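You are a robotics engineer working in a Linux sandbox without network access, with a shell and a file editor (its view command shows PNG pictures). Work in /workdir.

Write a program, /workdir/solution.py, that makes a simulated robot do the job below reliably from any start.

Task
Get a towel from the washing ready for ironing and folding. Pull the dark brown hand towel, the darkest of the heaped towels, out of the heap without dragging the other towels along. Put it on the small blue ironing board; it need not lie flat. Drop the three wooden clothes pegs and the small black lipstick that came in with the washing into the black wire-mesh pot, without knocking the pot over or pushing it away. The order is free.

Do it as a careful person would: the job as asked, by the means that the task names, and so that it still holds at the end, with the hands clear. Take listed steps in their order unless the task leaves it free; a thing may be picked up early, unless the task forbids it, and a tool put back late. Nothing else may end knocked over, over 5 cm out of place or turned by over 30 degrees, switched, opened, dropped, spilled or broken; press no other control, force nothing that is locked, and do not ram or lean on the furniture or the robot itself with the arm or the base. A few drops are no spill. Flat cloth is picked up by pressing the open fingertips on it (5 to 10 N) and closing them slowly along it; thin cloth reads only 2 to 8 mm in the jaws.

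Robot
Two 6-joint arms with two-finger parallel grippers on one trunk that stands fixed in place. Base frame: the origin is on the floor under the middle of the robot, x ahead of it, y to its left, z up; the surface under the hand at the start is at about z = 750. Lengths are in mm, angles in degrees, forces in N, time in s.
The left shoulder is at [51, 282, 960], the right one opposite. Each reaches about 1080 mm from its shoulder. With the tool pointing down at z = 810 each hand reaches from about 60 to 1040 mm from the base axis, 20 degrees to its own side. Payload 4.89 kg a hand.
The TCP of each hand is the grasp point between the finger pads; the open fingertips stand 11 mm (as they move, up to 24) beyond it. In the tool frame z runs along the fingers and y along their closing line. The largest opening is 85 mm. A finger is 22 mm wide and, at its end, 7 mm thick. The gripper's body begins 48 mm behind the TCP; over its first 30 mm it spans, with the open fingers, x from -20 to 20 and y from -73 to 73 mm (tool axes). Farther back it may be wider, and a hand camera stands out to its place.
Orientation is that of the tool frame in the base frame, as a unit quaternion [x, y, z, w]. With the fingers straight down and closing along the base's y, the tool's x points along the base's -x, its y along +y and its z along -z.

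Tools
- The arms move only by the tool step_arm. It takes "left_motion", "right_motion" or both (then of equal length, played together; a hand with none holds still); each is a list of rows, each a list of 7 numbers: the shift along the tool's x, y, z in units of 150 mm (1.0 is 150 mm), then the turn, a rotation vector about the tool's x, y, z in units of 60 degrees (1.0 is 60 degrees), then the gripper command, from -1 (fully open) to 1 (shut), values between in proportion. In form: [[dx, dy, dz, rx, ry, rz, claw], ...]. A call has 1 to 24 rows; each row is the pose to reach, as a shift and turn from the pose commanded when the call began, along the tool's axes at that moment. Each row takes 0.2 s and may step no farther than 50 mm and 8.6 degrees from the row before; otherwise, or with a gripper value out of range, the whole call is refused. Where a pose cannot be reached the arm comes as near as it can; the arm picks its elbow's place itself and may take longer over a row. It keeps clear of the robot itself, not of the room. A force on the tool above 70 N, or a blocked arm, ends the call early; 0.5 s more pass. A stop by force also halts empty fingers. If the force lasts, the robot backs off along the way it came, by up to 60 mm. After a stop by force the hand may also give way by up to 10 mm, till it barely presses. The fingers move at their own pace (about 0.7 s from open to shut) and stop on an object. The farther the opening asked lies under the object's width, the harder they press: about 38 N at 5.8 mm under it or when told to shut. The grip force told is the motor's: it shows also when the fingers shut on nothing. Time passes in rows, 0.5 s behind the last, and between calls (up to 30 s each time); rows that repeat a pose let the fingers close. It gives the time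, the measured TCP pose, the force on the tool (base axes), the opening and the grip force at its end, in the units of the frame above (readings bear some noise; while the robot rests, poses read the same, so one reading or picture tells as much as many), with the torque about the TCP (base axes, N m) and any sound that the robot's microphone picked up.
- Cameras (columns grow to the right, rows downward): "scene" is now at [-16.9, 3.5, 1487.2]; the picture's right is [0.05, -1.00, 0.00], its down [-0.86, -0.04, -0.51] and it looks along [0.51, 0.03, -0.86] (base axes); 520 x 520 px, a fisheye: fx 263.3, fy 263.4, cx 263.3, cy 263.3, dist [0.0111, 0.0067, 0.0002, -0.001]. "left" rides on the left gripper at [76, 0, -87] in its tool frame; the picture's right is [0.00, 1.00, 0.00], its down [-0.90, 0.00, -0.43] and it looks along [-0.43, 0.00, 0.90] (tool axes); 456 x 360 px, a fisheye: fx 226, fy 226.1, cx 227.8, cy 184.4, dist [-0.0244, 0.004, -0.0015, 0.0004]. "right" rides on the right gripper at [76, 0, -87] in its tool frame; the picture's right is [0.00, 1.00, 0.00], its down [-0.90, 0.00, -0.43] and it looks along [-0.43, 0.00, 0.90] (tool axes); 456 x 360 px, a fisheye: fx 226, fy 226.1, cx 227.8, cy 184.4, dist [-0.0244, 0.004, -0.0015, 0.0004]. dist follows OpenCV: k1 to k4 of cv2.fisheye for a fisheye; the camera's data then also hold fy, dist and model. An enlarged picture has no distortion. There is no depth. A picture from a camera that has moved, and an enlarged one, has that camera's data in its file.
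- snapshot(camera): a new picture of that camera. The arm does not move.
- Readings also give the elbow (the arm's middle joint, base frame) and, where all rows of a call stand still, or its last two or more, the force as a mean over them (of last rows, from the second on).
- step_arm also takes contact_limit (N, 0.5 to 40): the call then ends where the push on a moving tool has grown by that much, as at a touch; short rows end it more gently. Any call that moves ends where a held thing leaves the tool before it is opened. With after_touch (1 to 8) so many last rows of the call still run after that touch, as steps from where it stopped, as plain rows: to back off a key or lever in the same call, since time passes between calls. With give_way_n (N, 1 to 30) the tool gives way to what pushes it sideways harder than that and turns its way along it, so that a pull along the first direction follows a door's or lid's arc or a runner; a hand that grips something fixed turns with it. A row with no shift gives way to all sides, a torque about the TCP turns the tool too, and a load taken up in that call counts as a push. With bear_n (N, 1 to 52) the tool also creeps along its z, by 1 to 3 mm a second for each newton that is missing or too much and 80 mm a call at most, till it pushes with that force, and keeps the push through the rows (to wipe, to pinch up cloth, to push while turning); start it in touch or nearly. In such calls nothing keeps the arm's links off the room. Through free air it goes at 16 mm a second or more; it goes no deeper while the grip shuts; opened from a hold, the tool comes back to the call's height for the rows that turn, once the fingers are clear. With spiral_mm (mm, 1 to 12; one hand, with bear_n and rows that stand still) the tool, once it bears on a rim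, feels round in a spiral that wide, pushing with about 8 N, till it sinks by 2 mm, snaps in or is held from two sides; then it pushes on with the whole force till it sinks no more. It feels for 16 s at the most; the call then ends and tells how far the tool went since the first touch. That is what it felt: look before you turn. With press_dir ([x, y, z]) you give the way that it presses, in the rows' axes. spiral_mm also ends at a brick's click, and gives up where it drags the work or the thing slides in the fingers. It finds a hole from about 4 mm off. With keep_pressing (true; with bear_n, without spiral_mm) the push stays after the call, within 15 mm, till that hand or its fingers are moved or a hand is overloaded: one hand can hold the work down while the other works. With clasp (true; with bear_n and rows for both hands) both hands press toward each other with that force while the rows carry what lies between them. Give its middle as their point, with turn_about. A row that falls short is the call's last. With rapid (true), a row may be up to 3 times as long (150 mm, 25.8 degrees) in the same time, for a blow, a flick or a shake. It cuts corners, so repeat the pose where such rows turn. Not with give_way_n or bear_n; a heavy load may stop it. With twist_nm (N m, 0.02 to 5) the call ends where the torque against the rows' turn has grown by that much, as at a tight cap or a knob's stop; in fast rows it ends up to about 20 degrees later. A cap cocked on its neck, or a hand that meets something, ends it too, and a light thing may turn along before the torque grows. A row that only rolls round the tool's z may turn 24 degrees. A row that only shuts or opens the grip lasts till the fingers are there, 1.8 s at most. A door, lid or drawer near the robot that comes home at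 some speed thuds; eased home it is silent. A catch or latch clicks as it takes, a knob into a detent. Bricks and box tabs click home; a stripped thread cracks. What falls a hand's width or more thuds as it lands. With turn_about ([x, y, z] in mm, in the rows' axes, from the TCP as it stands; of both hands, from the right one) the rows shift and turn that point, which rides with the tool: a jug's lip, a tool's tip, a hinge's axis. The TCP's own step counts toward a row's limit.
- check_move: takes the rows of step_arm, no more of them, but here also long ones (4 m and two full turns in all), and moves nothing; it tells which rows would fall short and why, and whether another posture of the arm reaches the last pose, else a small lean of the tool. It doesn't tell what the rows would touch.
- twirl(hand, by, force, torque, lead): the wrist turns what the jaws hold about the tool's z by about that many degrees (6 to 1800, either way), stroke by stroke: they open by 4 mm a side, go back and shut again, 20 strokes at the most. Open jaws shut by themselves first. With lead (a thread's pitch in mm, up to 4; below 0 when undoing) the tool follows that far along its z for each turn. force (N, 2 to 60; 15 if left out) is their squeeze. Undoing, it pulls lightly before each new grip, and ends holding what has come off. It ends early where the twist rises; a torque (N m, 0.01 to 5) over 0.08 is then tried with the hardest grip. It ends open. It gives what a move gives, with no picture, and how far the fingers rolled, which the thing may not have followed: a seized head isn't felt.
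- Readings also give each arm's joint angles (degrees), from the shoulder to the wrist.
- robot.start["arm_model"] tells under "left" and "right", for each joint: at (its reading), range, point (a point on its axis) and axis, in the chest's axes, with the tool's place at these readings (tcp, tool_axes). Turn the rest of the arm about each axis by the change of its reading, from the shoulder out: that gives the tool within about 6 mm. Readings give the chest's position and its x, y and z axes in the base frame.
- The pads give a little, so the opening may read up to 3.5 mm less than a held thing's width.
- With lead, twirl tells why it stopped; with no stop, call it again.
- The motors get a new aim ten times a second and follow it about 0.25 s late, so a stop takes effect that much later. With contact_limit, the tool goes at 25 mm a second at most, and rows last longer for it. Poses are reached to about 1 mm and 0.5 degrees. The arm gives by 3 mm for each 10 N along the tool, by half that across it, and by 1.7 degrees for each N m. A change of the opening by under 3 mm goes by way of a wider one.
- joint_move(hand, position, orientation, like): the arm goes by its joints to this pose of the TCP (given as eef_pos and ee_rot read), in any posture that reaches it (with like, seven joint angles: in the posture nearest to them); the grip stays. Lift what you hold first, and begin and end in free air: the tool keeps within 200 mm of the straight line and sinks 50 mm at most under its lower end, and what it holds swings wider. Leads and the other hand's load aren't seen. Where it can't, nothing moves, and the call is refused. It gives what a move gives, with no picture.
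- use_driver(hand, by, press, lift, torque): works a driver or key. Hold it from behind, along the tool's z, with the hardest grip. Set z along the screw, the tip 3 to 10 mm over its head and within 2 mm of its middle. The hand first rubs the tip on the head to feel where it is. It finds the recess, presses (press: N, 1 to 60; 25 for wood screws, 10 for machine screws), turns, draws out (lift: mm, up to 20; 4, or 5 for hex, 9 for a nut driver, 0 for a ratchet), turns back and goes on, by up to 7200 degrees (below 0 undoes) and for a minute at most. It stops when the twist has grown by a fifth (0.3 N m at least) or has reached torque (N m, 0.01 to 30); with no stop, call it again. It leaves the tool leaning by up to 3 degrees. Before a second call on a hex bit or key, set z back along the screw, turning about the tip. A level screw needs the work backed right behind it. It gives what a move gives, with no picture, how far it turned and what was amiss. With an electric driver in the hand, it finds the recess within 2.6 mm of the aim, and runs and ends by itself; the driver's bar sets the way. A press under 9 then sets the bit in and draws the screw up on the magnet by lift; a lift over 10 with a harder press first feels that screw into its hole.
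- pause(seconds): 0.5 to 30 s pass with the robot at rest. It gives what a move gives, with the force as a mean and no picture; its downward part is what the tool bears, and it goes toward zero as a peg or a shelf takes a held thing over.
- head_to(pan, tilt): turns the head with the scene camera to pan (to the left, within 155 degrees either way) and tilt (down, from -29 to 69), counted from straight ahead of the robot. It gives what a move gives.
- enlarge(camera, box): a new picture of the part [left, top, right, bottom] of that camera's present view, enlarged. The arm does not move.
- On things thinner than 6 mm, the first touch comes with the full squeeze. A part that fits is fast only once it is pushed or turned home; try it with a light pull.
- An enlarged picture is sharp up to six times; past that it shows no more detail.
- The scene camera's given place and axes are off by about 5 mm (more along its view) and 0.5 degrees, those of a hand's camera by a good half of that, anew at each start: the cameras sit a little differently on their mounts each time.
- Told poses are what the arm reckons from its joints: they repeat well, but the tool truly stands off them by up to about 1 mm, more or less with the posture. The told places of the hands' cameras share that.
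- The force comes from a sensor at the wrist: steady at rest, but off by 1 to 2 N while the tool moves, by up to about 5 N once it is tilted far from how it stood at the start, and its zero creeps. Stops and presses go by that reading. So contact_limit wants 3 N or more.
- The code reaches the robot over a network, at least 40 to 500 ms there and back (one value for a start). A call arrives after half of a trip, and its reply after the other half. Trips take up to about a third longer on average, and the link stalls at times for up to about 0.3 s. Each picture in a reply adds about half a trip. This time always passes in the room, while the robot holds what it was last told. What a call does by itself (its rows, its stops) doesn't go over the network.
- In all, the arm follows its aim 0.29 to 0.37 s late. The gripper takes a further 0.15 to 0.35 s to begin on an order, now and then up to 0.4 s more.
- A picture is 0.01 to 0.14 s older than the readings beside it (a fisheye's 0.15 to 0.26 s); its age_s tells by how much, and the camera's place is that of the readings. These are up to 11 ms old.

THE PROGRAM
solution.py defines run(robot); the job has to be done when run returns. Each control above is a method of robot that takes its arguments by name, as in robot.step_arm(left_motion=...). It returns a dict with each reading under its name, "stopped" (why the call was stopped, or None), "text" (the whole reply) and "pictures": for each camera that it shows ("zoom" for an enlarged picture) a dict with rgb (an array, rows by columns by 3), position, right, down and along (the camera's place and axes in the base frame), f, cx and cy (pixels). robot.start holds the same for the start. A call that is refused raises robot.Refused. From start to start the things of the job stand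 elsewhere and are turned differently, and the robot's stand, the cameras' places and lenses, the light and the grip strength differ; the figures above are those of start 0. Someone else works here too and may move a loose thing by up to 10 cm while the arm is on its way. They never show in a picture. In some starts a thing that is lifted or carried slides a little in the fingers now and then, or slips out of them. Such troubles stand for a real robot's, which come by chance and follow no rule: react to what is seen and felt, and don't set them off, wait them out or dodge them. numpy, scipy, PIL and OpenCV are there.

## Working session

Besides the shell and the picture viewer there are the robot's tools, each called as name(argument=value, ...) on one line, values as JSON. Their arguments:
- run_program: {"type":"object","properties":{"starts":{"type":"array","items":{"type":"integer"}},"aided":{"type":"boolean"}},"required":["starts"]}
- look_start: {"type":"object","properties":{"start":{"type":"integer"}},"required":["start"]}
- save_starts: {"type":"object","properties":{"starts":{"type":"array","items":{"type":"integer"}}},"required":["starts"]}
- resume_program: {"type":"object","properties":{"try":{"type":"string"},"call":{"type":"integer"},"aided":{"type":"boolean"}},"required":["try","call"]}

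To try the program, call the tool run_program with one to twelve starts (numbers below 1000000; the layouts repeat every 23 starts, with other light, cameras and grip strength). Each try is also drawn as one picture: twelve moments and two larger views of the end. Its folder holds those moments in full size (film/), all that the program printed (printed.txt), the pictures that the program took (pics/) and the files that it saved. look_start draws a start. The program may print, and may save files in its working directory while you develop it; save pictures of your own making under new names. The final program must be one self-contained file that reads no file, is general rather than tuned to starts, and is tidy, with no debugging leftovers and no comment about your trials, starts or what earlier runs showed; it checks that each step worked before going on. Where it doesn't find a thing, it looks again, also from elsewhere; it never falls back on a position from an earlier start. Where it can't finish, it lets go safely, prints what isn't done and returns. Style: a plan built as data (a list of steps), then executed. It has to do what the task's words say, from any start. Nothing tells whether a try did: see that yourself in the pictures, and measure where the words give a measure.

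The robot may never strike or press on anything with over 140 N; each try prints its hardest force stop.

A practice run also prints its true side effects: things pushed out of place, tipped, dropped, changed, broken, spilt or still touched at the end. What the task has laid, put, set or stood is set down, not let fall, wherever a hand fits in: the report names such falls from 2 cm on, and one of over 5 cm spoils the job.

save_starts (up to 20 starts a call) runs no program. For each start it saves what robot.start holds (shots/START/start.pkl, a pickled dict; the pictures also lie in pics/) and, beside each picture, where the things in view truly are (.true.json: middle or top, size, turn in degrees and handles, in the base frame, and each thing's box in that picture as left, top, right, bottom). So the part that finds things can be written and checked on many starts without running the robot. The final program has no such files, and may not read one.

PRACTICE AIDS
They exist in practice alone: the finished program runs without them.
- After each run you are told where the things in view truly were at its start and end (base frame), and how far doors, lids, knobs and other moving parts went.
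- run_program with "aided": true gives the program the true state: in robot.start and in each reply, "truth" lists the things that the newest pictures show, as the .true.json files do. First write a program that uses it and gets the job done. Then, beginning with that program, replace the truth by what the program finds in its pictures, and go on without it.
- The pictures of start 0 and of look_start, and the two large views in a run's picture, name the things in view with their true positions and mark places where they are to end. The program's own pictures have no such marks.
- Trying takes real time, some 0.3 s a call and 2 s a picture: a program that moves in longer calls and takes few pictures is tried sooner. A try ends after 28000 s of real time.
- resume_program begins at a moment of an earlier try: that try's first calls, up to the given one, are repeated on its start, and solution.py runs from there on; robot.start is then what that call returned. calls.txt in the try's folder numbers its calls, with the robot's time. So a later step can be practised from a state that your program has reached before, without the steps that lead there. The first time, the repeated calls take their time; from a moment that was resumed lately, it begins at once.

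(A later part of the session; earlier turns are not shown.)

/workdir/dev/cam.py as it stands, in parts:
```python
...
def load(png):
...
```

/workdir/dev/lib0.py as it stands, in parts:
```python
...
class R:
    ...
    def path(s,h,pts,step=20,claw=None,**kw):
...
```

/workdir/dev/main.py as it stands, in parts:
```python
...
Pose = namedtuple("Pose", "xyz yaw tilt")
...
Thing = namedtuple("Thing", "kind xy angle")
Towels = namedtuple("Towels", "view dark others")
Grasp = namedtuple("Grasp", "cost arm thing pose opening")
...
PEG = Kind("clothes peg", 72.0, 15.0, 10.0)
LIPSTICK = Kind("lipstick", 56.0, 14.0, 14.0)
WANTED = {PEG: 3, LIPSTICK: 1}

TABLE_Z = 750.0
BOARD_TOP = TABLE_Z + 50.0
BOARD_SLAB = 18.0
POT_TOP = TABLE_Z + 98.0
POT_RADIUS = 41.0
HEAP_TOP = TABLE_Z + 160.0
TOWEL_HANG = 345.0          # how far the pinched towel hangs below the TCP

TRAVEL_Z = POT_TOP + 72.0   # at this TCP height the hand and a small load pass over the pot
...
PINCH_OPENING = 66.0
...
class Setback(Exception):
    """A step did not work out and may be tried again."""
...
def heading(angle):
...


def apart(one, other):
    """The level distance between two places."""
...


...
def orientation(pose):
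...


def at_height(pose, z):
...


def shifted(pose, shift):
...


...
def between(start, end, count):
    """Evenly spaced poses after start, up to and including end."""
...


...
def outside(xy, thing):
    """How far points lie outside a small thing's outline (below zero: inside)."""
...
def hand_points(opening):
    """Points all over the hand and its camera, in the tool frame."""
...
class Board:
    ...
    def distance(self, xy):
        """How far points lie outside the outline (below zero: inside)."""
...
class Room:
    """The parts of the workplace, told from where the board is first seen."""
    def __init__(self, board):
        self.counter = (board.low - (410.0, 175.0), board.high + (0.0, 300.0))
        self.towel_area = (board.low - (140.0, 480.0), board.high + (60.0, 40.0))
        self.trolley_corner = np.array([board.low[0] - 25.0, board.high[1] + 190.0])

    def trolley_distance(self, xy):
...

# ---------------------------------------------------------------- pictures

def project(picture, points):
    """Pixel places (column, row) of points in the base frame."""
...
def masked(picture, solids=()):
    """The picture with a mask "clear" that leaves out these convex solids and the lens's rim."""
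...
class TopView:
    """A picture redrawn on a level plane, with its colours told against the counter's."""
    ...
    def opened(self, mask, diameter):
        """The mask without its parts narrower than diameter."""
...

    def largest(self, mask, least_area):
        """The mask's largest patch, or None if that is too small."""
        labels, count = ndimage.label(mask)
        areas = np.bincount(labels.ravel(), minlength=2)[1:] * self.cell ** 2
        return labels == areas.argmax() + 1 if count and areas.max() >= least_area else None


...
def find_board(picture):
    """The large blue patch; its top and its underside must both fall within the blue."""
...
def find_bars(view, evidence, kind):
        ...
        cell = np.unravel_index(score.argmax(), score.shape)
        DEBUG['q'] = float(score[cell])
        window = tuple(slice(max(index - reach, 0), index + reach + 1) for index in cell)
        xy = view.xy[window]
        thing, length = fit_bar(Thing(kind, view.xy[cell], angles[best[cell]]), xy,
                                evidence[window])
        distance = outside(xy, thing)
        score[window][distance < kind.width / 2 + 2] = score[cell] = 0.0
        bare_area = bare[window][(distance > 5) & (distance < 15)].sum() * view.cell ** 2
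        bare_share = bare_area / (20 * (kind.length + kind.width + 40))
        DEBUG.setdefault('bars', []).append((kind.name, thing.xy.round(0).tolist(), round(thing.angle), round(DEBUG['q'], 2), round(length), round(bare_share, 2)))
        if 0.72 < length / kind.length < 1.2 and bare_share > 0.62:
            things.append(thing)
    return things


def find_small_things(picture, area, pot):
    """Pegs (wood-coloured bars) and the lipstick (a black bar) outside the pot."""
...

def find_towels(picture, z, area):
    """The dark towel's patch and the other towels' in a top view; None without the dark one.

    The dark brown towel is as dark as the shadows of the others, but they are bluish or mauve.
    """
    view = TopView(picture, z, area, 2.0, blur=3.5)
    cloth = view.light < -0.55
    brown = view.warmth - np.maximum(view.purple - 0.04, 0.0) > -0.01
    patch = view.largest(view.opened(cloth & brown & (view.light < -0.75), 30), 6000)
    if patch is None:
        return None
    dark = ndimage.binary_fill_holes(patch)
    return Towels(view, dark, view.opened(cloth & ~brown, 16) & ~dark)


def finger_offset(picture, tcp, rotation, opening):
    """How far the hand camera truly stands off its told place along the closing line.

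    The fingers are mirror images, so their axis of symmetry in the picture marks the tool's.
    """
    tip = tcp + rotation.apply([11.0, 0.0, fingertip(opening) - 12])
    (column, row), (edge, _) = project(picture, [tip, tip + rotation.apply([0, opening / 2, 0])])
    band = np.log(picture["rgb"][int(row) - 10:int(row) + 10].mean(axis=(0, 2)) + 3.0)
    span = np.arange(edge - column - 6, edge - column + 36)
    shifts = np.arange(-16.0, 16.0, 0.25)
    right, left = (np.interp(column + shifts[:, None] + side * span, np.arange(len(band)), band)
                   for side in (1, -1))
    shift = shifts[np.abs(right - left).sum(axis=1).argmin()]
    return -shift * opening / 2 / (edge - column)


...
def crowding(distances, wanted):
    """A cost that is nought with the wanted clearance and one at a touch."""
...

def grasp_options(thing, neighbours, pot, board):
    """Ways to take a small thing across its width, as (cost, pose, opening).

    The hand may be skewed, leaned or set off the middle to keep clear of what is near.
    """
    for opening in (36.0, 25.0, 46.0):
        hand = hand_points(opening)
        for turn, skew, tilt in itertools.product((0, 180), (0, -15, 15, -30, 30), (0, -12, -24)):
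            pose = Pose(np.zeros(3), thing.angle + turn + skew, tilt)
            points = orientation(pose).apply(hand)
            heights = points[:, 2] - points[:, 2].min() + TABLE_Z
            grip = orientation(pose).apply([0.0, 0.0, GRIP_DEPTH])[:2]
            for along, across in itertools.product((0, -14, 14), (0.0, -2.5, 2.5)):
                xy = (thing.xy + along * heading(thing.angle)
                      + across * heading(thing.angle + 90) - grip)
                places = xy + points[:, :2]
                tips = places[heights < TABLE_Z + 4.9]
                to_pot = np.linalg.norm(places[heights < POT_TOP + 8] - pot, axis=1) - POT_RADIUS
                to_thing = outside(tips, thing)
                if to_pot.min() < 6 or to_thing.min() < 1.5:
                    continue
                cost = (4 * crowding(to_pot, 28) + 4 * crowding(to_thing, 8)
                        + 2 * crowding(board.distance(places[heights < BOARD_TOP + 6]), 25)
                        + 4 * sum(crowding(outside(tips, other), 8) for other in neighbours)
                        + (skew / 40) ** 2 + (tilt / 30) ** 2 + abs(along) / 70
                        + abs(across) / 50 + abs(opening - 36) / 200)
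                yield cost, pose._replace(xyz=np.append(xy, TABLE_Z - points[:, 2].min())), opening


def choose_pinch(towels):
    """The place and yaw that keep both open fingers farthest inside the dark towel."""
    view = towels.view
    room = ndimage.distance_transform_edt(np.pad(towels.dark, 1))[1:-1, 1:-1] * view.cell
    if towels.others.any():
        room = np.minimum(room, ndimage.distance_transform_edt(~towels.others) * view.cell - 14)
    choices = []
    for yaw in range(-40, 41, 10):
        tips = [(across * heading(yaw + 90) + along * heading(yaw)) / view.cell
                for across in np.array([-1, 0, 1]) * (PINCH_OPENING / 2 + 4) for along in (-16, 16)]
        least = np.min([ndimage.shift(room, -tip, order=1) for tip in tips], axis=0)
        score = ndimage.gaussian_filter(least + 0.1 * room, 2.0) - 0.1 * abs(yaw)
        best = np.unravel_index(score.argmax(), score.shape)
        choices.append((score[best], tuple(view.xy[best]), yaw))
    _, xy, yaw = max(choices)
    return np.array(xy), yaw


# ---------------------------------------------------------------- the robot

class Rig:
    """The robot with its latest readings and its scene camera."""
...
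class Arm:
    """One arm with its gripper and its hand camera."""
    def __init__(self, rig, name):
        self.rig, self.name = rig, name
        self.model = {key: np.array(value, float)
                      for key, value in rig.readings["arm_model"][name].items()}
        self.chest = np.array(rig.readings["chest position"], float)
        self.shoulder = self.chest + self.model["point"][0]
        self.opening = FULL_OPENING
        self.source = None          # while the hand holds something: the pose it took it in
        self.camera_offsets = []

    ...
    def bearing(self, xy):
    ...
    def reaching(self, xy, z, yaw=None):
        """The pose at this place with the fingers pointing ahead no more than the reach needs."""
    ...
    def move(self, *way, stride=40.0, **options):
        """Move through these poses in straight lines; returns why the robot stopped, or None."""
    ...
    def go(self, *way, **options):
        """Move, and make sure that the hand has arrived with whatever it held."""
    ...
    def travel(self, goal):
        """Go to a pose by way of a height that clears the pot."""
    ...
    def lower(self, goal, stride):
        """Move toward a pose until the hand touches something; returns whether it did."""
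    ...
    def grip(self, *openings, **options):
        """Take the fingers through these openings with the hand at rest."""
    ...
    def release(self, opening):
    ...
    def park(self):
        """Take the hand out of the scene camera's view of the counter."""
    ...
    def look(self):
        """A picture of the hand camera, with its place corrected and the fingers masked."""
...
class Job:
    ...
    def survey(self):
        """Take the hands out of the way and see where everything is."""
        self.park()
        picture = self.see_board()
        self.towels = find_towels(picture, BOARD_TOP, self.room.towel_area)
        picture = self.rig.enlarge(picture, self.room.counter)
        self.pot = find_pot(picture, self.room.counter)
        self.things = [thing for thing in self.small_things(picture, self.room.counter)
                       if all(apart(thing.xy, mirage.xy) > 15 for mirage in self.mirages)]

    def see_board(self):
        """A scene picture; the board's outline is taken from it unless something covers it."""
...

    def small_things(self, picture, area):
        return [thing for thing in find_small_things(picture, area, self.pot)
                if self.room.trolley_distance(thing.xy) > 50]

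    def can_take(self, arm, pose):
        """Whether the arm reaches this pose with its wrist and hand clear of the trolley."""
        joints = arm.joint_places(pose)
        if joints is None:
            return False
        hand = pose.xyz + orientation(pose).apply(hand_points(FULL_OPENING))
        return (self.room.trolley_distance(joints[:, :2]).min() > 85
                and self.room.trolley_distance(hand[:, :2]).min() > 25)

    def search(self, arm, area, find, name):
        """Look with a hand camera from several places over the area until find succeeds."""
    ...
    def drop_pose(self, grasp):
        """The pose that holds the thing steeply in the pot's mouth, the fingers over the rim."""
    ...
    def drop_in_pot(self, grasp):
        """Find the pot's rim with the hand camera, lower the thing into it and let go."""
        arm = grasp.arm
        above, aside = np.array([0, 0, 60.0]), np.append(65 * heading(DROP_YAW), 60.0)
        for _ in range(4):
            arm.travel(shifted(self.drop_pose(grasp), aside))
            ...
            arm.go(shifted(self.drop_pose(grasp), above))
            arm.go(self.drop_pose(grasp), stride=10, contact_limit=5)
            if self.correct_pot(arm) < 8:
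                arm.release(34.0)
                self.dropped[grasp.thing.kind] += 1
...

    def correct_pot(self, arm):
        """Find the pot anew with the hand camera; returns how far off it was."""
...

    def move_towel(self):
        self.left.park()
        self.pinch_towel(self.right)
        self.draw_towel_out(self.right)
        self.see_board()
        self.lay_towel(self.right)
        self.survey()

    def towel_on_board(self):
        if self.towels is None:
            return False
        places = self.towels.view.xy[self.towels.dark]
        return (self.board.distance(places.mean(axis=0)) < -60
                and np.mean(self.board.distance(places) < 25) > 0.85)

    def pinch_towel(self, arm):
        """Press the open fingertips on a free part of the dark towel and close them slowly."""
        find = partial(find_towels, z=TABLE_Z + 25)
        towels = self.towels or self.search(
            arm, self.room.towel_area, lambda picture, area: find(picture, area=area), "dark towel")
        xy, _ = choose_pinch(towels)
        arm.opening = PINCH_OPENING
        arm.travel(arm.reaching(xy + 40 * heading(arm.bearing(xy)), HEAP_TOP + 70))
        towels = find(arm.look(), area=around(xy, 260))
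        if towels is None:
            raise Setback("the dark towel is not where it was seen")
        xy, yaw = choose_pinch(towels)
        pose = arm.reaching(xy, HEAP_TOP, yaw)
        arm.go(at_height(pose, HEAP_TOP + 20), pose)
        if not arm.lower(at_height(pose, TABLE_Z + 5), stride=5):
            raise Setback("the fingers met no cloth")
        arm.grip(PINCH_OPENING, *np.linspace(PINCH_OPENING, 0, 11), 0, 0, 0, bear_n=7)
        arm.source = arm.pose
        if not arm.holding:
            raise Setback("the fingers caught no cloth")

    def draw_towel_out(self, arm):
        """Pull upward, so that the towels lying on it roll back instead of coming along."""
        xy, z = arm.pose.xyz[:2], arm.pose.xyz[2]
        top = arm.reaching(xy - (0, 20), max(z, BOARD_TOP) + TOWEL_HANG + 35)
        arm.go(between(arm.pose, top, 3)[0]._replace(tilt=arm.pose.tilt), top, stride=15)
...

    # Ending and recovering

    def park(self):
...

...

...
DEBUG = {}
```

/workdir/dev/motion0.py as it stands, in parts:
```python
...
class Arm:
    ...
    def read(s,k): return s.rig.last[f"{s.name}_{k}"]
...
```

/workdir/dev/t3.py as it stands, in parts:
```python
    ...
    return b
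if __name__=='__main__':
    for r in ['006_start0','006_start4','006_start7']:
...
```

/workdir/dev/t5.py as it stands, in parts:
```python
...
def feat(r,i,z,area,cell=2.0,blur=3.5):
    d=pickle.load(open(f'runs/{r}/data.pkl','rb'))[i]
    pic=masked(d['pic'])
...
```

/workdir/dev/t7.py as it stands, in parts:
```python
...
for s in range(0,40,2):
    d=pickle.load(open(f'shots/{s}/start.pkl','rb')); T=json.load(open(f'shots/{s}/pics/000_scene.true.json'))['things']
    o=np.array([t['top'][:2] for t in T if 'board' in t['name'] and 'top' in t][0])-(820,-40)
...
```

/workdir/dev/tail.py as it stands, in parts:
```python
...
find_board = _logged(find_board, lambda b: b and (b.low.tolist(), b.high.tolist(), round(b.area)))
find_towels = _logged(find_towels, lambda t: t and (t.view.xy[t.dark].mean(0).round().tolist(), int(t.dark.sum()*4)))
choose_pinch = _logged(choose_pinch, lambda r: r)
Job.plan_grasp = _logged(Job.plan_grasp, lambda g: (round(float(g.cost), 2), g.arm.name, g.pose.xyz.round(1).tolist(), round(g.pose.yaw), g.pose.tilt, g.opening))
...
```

View /workdir/v/a.png

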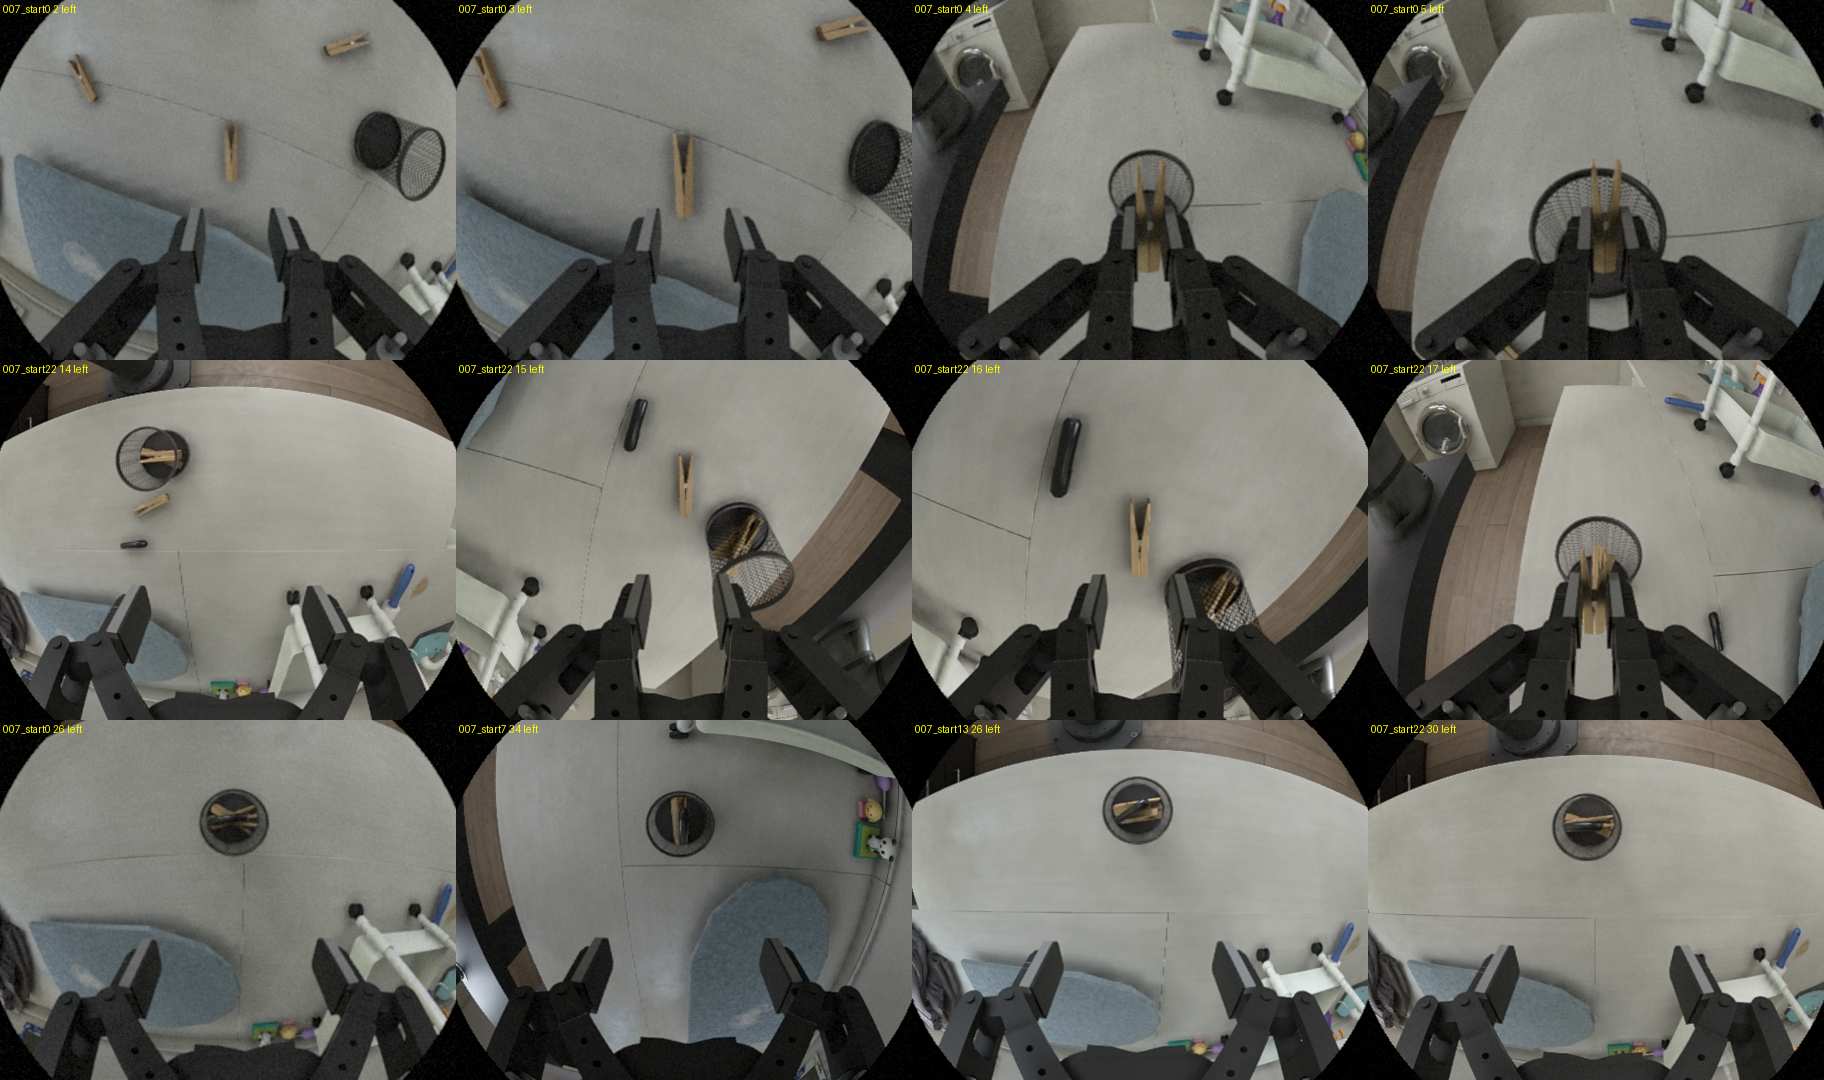

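```bash
cd /workdir; python - <<'E'
s=open('dev/main.py').read()
def swap(a,b,new):
    global s
    i=s.index(a); j=s.index(b,i); s=s[:i]+new+s[j:]
def rep(a,b):
    global s
    assert s.count(a)==1,(a,s.count(a)); s=s.replace(a,b)
rep('Towels = namedtuple("Towels", "view dark others")','Towels = namedtuple("Towels", "view dark loose others")\nCarry = namedtuple("Carry", "hang drift")')
rep('''TOWEL_HANG = 345.0          # how far the pinched towel hangs below the TCP
''','')
rep('''WANTED = {PEG: 3, LIPSTICK: 1}
''','''WANTED = {PEG: 3, LIPSTICK: 1}

# How far pinched cloth hangs below the TCP, and how far toward the board it is lifted.
WHOLE_TOWEL = Carry(hang=345.0, drift=-20.0)
LOOSE_END = Carry(hang=225.0, drift=90.0)
''')
rep('''        self.towel_area = (board.low - (140.0, 480.0), board.high + (60.0, 40.0))
''','''        self.towel_area = (board.low - (115.0, 480.0), board.high + (70.0, 40.0))
        self.heap_y = board.low[1] - 300.0      # to the right of this lies the body of the heap
''')
rep('''    def largest(self, mask, least_area):''','''    def area(self, mask):
        return mask.sum() * self.cell ** 2

    def depth(self, mask):
        """How far each cell lies inside the mask."""
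        return ndimage.distance_transform_edt(np.pad(mask, 1))[1:-1, 1:-1] * self.cell

    def largest(self, mask, least_area):''')
rep("bare_area = bare[window][(distance > 5) & (distance < 15)].sum() * view.cell ** 2","bare_area = view.area(bare[window] & (distance > 5) & (distance < 15))")
swap('def find_towels','def finger_offset','''def find_towels(picture, room, board):
    """Masks of the dark towel, of its part off the board and of the other towels, or None.

    The dark brown towel is no darker than the shadows of the others, but they are bluish or
    mauve. As the light shifts all these hues, it is told against the body of the heap.
    """
    z = TABLE_Z + 20
    view = TopView(picture, z, room.towel_area, 2.0, blur=3.5)
    blue = (view.warmth < -0.13) & (view.purple < 0.0)
    cloth = view.opened((view.light < -0.45) & ~blue, 26)
    smooth = partial(ndimage.gaussian_filter, sigma=9 / view.cell)
    brown = smooth(cloth * (view.warmth - view.purple + 0.07 * view.light))
    brown /= smooth(cloth.astype(float)) + 1e-6
    heap = cloth & (view.xy[..., 1] < room.heap_y)
    others = np.zeros_like(cloth)
    if view.area(heap) > 3000:
        others = cloth & (brown < np.median(brown[heap]) + 0.05)
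        closed = ~view.opened(~others, 44)
        others = ndimage.binary_propagation(closed & heap, mask=closed)
    dark = view.largest(view.opened(cloth & ~others, 30), 5000)
    if dark is None:
        return None
    # Cloth is off the board where the line of sight misses the space that a pile on it fills.
    camera = picture["position"]
    sights = [camera[:2] + (view.xy - camera[:2]) * (camera[2] - level) / (camera[2] - z)
              for level in np.linspace(BOARD_TOP - BOARD_SLAB, BOARD_TOP + 90, 5)]
    loose = dark & (np.min([board.distance(xy) for xy in sights], axis=0) > 12)
    return Towels(view, dark, loose, others)


''')
swap('def choose_pinch','# ---------------------------------------------------------------- the robot','''def choose_pinch(towels, board, by_edge):
    """The place and yaw at which the open fingers come down on the dark towel alone.

    A folded towel comes along in one piece when one finger stands on its lowest layer, just
    inside the edge; otherwise the fingers go well inside the part that lies farthest off the board.
    """
    view, to_board = towels.view, board.distance(towels.view.xy)
    room = np.minimum.reduce([view.depth(towels.dark), view.depth(~towels.others) - 12,
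                              np.abs(to_board) - 12])
    bare = view.seen & ~towels.dark & ~towels.others
    off_edge = np.where(room > 0, np.abs(view.depth(~bare) - 9), 99.0)

    def under_finger(layer, side, yaw, beyond):
        tips = [side * (PINCH_OPENING / 2 + 4) * heading(yaw + 90) + along * heading(yaw)
                for along in (-14, 14)]
        return [ndimage.shift(layer, -tip / view.cell, order=1, cval=beyond) for tip in tips]

    choices = []
    for yaw in range(-30, 31, 6):
        if by_edge:
            score = (np.min(under_finger(room, -1, yaw, -99), axis=0)
                     - 2 * np.max(under_finger(off_edge, 1, yaw, 99), axis=0))
        else:
            least = np.min([under_finger(room, side, yaw, -99) for side in (-1, 0, 1)], axis=(0, 1))
            score = np.minimum(least, 30) + (least > 8) * np.clip(to_board, -150, 150) / 4
        best = np.unravel_index(score.argmax(), score.shape)
        choices.append((score[best] - abs(yaw) / 10, tuple(view.xy[best]), yaw))
    score, xy, yaw = max(choices)
    DEBUG['pinch'] = score
    if by_edge and score < 5:
        return choose_pinch(towels, board, by_edge=False)
    return np.array(xy), yaw


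''')
rep("self.towels = find_towels(picture, BOARD_TOP, self.room.towel_area)","self.towels = self.find_towels(picture)")
swap('    def small_things','    def can_take','''    def small_things(self, picture, area):
        """The small things in a picture, but for the trolley's castors and the board's shadow."""
        return [thing for thing in find_small_things(picture, area, self.pot)
                if self.room.trolley_distance(thing.xy) > 50 and self.board.distance(thing.xy) > 5]

    def find_towels(self, picture, area=None):
        return find_towels(picture, self.room, self.board)

''')
swap('    def move_towel','    # Ending and recovering','''    def move_towel(self):
        """Put the dark towel on the board or, if part of it is there, the end that is not."""
        arm = self.right
        self.left.park()
        towels = self.towels or self.search(arm, self.room.towel_area, self.find_towels, "towel")
        partly_laid = towels.view.area(towels.dark & ~towels.loose) > 10000
        carry = LOOSE_END if partly_laid else WHOLE_TOWEL
        part = towels.loose if towels.loose.any() else towels.dark
        self.pinch_towel(arm, towels.view.xy[part].mean(axis=0), by_edge=not partly_laid)
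        self.draw_towel_out(arm, carry)
        self.see_board()
        self.lay_towel(arm, carry)
        self.survey()

    def towel_on_board(self):
        if self.towels is None:
            return False
        view, dark, loose, _ = self.towels
        return view.area(dark) > 15000 and view.area(loose) < 4000

    def toward_board(self, xy):
        return (self.board.middle - xy) / max(apart(self.board.middle, xy), 1.0)

    def pinch_towel(self, arm, xy, by_edge):
        """Look at the towel from above, press the open fingertips on it and close them slowly."""
        arm.opening = PINCH_OPENING
        arm.travel(arm.reaching(xy - 35 * heading(arm.bearing(xy)), HEAP_TOP + 90))
        towels = self.find_towels(arm.look())
        if towels is None:
            raise Setback("the dark towel is not where it was seen")
        xy, yaw = choose_pinch(towels, self.board, by_edge)
        pose = arm.reaching(xy, HEAP_TOP, yaw)
        arm.go(at_height(pose, HEAP_TOP + 20), pose)
        if not arm.lower(at_height(pose, TABLE_Z + 5), stride=5):
            raise Setback("the fingers met no cloth")
        arm.grip(PINCH_OPENING, *np.linspace(PINCH_OPENING, 0, 11), 0, 0, 0, bear_n=7)
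        arm.source = arm.pose
        if not arm.holding:
            raise Setback("the fingers caught no cloth")

    def draw_towel_out(self, arm, carry):
        """Pull upward, so that the towels lying on it roll back instead of coming along."""
        xy = arm.pose.xyz[:2]
        top = arm.reaching(xy + carry.drift * self.toward_board(xy), BOARD_TOP + carry.hang + 35)
        arm.go(between(arm.pose, top, 3)[0]._replace(tilt=arm.pose.tilt), top, stride=15)

    def lay_towel(self, arm, carry):
        """Stand the cloth's lower end on the board and lay the rest down beyond it."""
        onward = self.toward_board(arm.source.xyz[:2])
        middle = self.board.middle - (40.0, 0.0)    # the cloth hangs on the far side of the hand
        start, end = middle - 0.3 * carry.hang * onward, middle + 55 * onward
        arm.go(arm.reaching(start, BOARD_TOP + carry.hang + 35), stride=30)
        low = arm.reaching(end, BOARD_TOP + 120)
        arm.go(arm.reaching(start, BOARD_TOP + carry.hang - 50), low, stride=20)
        arm.lower(at_height(low, BOARD_TOP + 20), stride=5)
        arm.move(shifted(arm.pose, (0, 0, 8)))
        arm.release(PINCH_OPENING)
        arm.go(low, arm.reaching(end, BOARD_TOP + 180), stride=25)

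''')
# small things: truer grip point, gentler costs, tolerant lowering
swap('def grasp_options','def choose_pinch','''def grasp_options(thing, neighbours, pot, board):
    """Ways to take a small thing across its width, as (cost, pose, opening).

    The hand may be skewed, leaned or set off the middle to keep clear of what is near.
    """
    for opening in (36.0, 25.0, 46.0):
        hand = hand_points(opening)
        for turn, skew, tilt in itertools.product((0, 180), (0, -15, 15, -30, 30), (0, -12, -24)):
            pose = Pose(np.zeros(3), thing.angle + turn + skew, tilt)
            points = orientation(pose).apply(hand)
            heights = points[:, 2] - points[:, 2].min() + TABLE_Z
            lowest = heights < TABLE_Z + 4.9
            for along, across in itertools.product((0, -14, 14), (0.0, -2.5, 2.5)):
                xy = (thing.xy + along * heading(thing.angle) + across * heading(thing.angle + 90)
                      - points[lowest, :2].mean(axis=0))
                places = xy + points[:, :2]
                to_thing = outside(places[lowest], thing)
                to_pot = np.linalg.norm(places[heights < POT_TOP + 8] - pot, axis=1) - POT_RADIUS
                to_board = board.distance(places[heights < BOARD_TOP + 6])
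                if to_pot.min() < 6 or to_thing.min() < 1.5 or to_board.min() < -15:
                    continue
                cost = (4 * crowding(to_pot, 28) + 2 * crowding(to_board, 25)
                        + 2 * crowding(to_thing, 6)
                        + 2 * sum(crowding(outside(places[lowest], other), 6)
                                  for other in neighbours)
                        + (skew / 32) ** 2 + (tilt / 28) ** 2 + abs(along) / 70
                        + abs(across) / 50 + abs(opening - 36) / 200)
                yield cost, pose._replace(xyz=np.append(xy, TABLE_Z - points[:, 2].min())), opening


''')
rep('''            arm.go(self.drop_pose(grasp), stride=10, contact_limit=5)
            if self.correct_pot(arm) < 8:
''','''            arm.lower(self.drop_pose(grasp), stride=10)
            if arm.pose.xyz[2] > self.drop_pose(grasp).xyz[2] + 15:
                raise Setback("it does not go into the pot")
            if self.correct_pot(arm) < 8:
''')
open('dev/main.py','w').write(s)
t=open('dev/tail.py').read()
t=t.replace("int(t.dark.sum()*4)))","int(t.dark.sum()*4), int(t.loose.sum()*4)))").replace("lambda r: r)","lambda r: (r, round(DEBUG['pinch'])))")
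open('dev/tail.py','w').write(t)
E
cat > dev/t8.py <<'EOF'
import sys; sys.path.insert(0,'dev')
from main import *
import pickle
from PIL import Image
class FR:
    def __init__(s,start): s.start=start
    class Refused(Exception): pass
def draw(pic,room,board,tag,pinch=None):
    t=find_towels(pic,room,board)
    v=TopView(pic,770,room.towel_area,2.0,1)
    px=project(pic,np.dstack([v.xy,np.full(v.xy.shape[:2],770)])).astype(np.float32)
    im=((cv2.remap(pic['rgb'],px,None,cv2.INTER_LINEAR)/255.)**0.7*255).astype(np.uint8)
    P=lambda xy:((np.array(xy)-v.xy[0,0])/2)[...,::-1].astype(np.int32)
    cv2.polylines(im,[P(board.outline)],True,(0,255,255),1)
    if t:
        for m,c in((t.others,(0,0,255)),(t.dark,(255,255,0)),(t.loose,(255,0,0))):
            cv2.drawContours(im,cv2.findContours(m.astype(np.uint8),cv2.RETR_LIST,cv2.CHAIN_APPROX_NONE)[0],-1,c,1)
        tag+=f' {int(v.area(t.dark))} {int(v.area(t.loose))}'
        if pinch:
            xy,yaw=choose_pinch(t,board,v.area(t.dark&~t.loose)<10000); tag+=f' {np.round(xy-board.low+(670,-240))} {yaw} {DEBUG["pinch"]:.0f}'
            for s in(-1,1): cv2.polylines(im,[P([xy+s*b*heading(yaw+90)+a*heading(yaw) for a,b in((-11,33),(11,33),(11,40),(-11,40))])],True,(0,255,0),1)
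    im=np.ascontiguousarray(im[::-1,::-1]); im=cv2.copyMakeBorder(im,0,30,0,40,0)[:255,:520]
    cv2.putText(im,tag,(2,12),0,0.42,(255,255,255)); return im
def save(ims,cols):
    ims+= [np.zeros_like(ims[0])]*(-len(ims)%cols)
    Image.fromarray(np.vstack([np.hstack(ims[i:i+cols]) for i in range(0,len(ims),cols)])).save('v/a.png')
if __name__=='__main__':
    ims=[]
    for a in sys.argv[1:]:
        r,idx=a.split(':')
        if r=='shots':
            for s in idx.split(','):
                pic=masked(pickle.load(open(f'shots/{s}/start.pkl','rb'))['pictures']['scene']); b=find_board(pic); ims.append(draw(pic,Room(b),b,s))
            continue
        D=pickle.load(open(f'runs/{r}/data.pkl','rb')); b=find_board(masked(D[0]['pic'])); room=Room(b)
        rig=Rig(FR(pickle.load(open('shots/0/start.pkl','rb'))))
        for i in idx.split(','):
            d=D[int(i)]; pic=masked(d['pic'])
            if d['cam']!='scene':
                arm=Arm(rig,d['cam']); rig.readings.update({k:v for k,v in d['state'].items() if k!='arm_model'}); rig.snapshot=lambda c:masked(d['pic']); pic=arm.look()
            ims.append(draw(pic,room,b,f'{r[4:]} {i}',pinch=True))
    save(ims,3)
EOF
python dev/t8.py 007_start0:0,27,29 007_start7:0,35,37 007_start13:0,27,29 007_start22:0,32,34,36,31 006_start0:2 shots:12,16,20,24,26,36
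```

```text
(no output)
```

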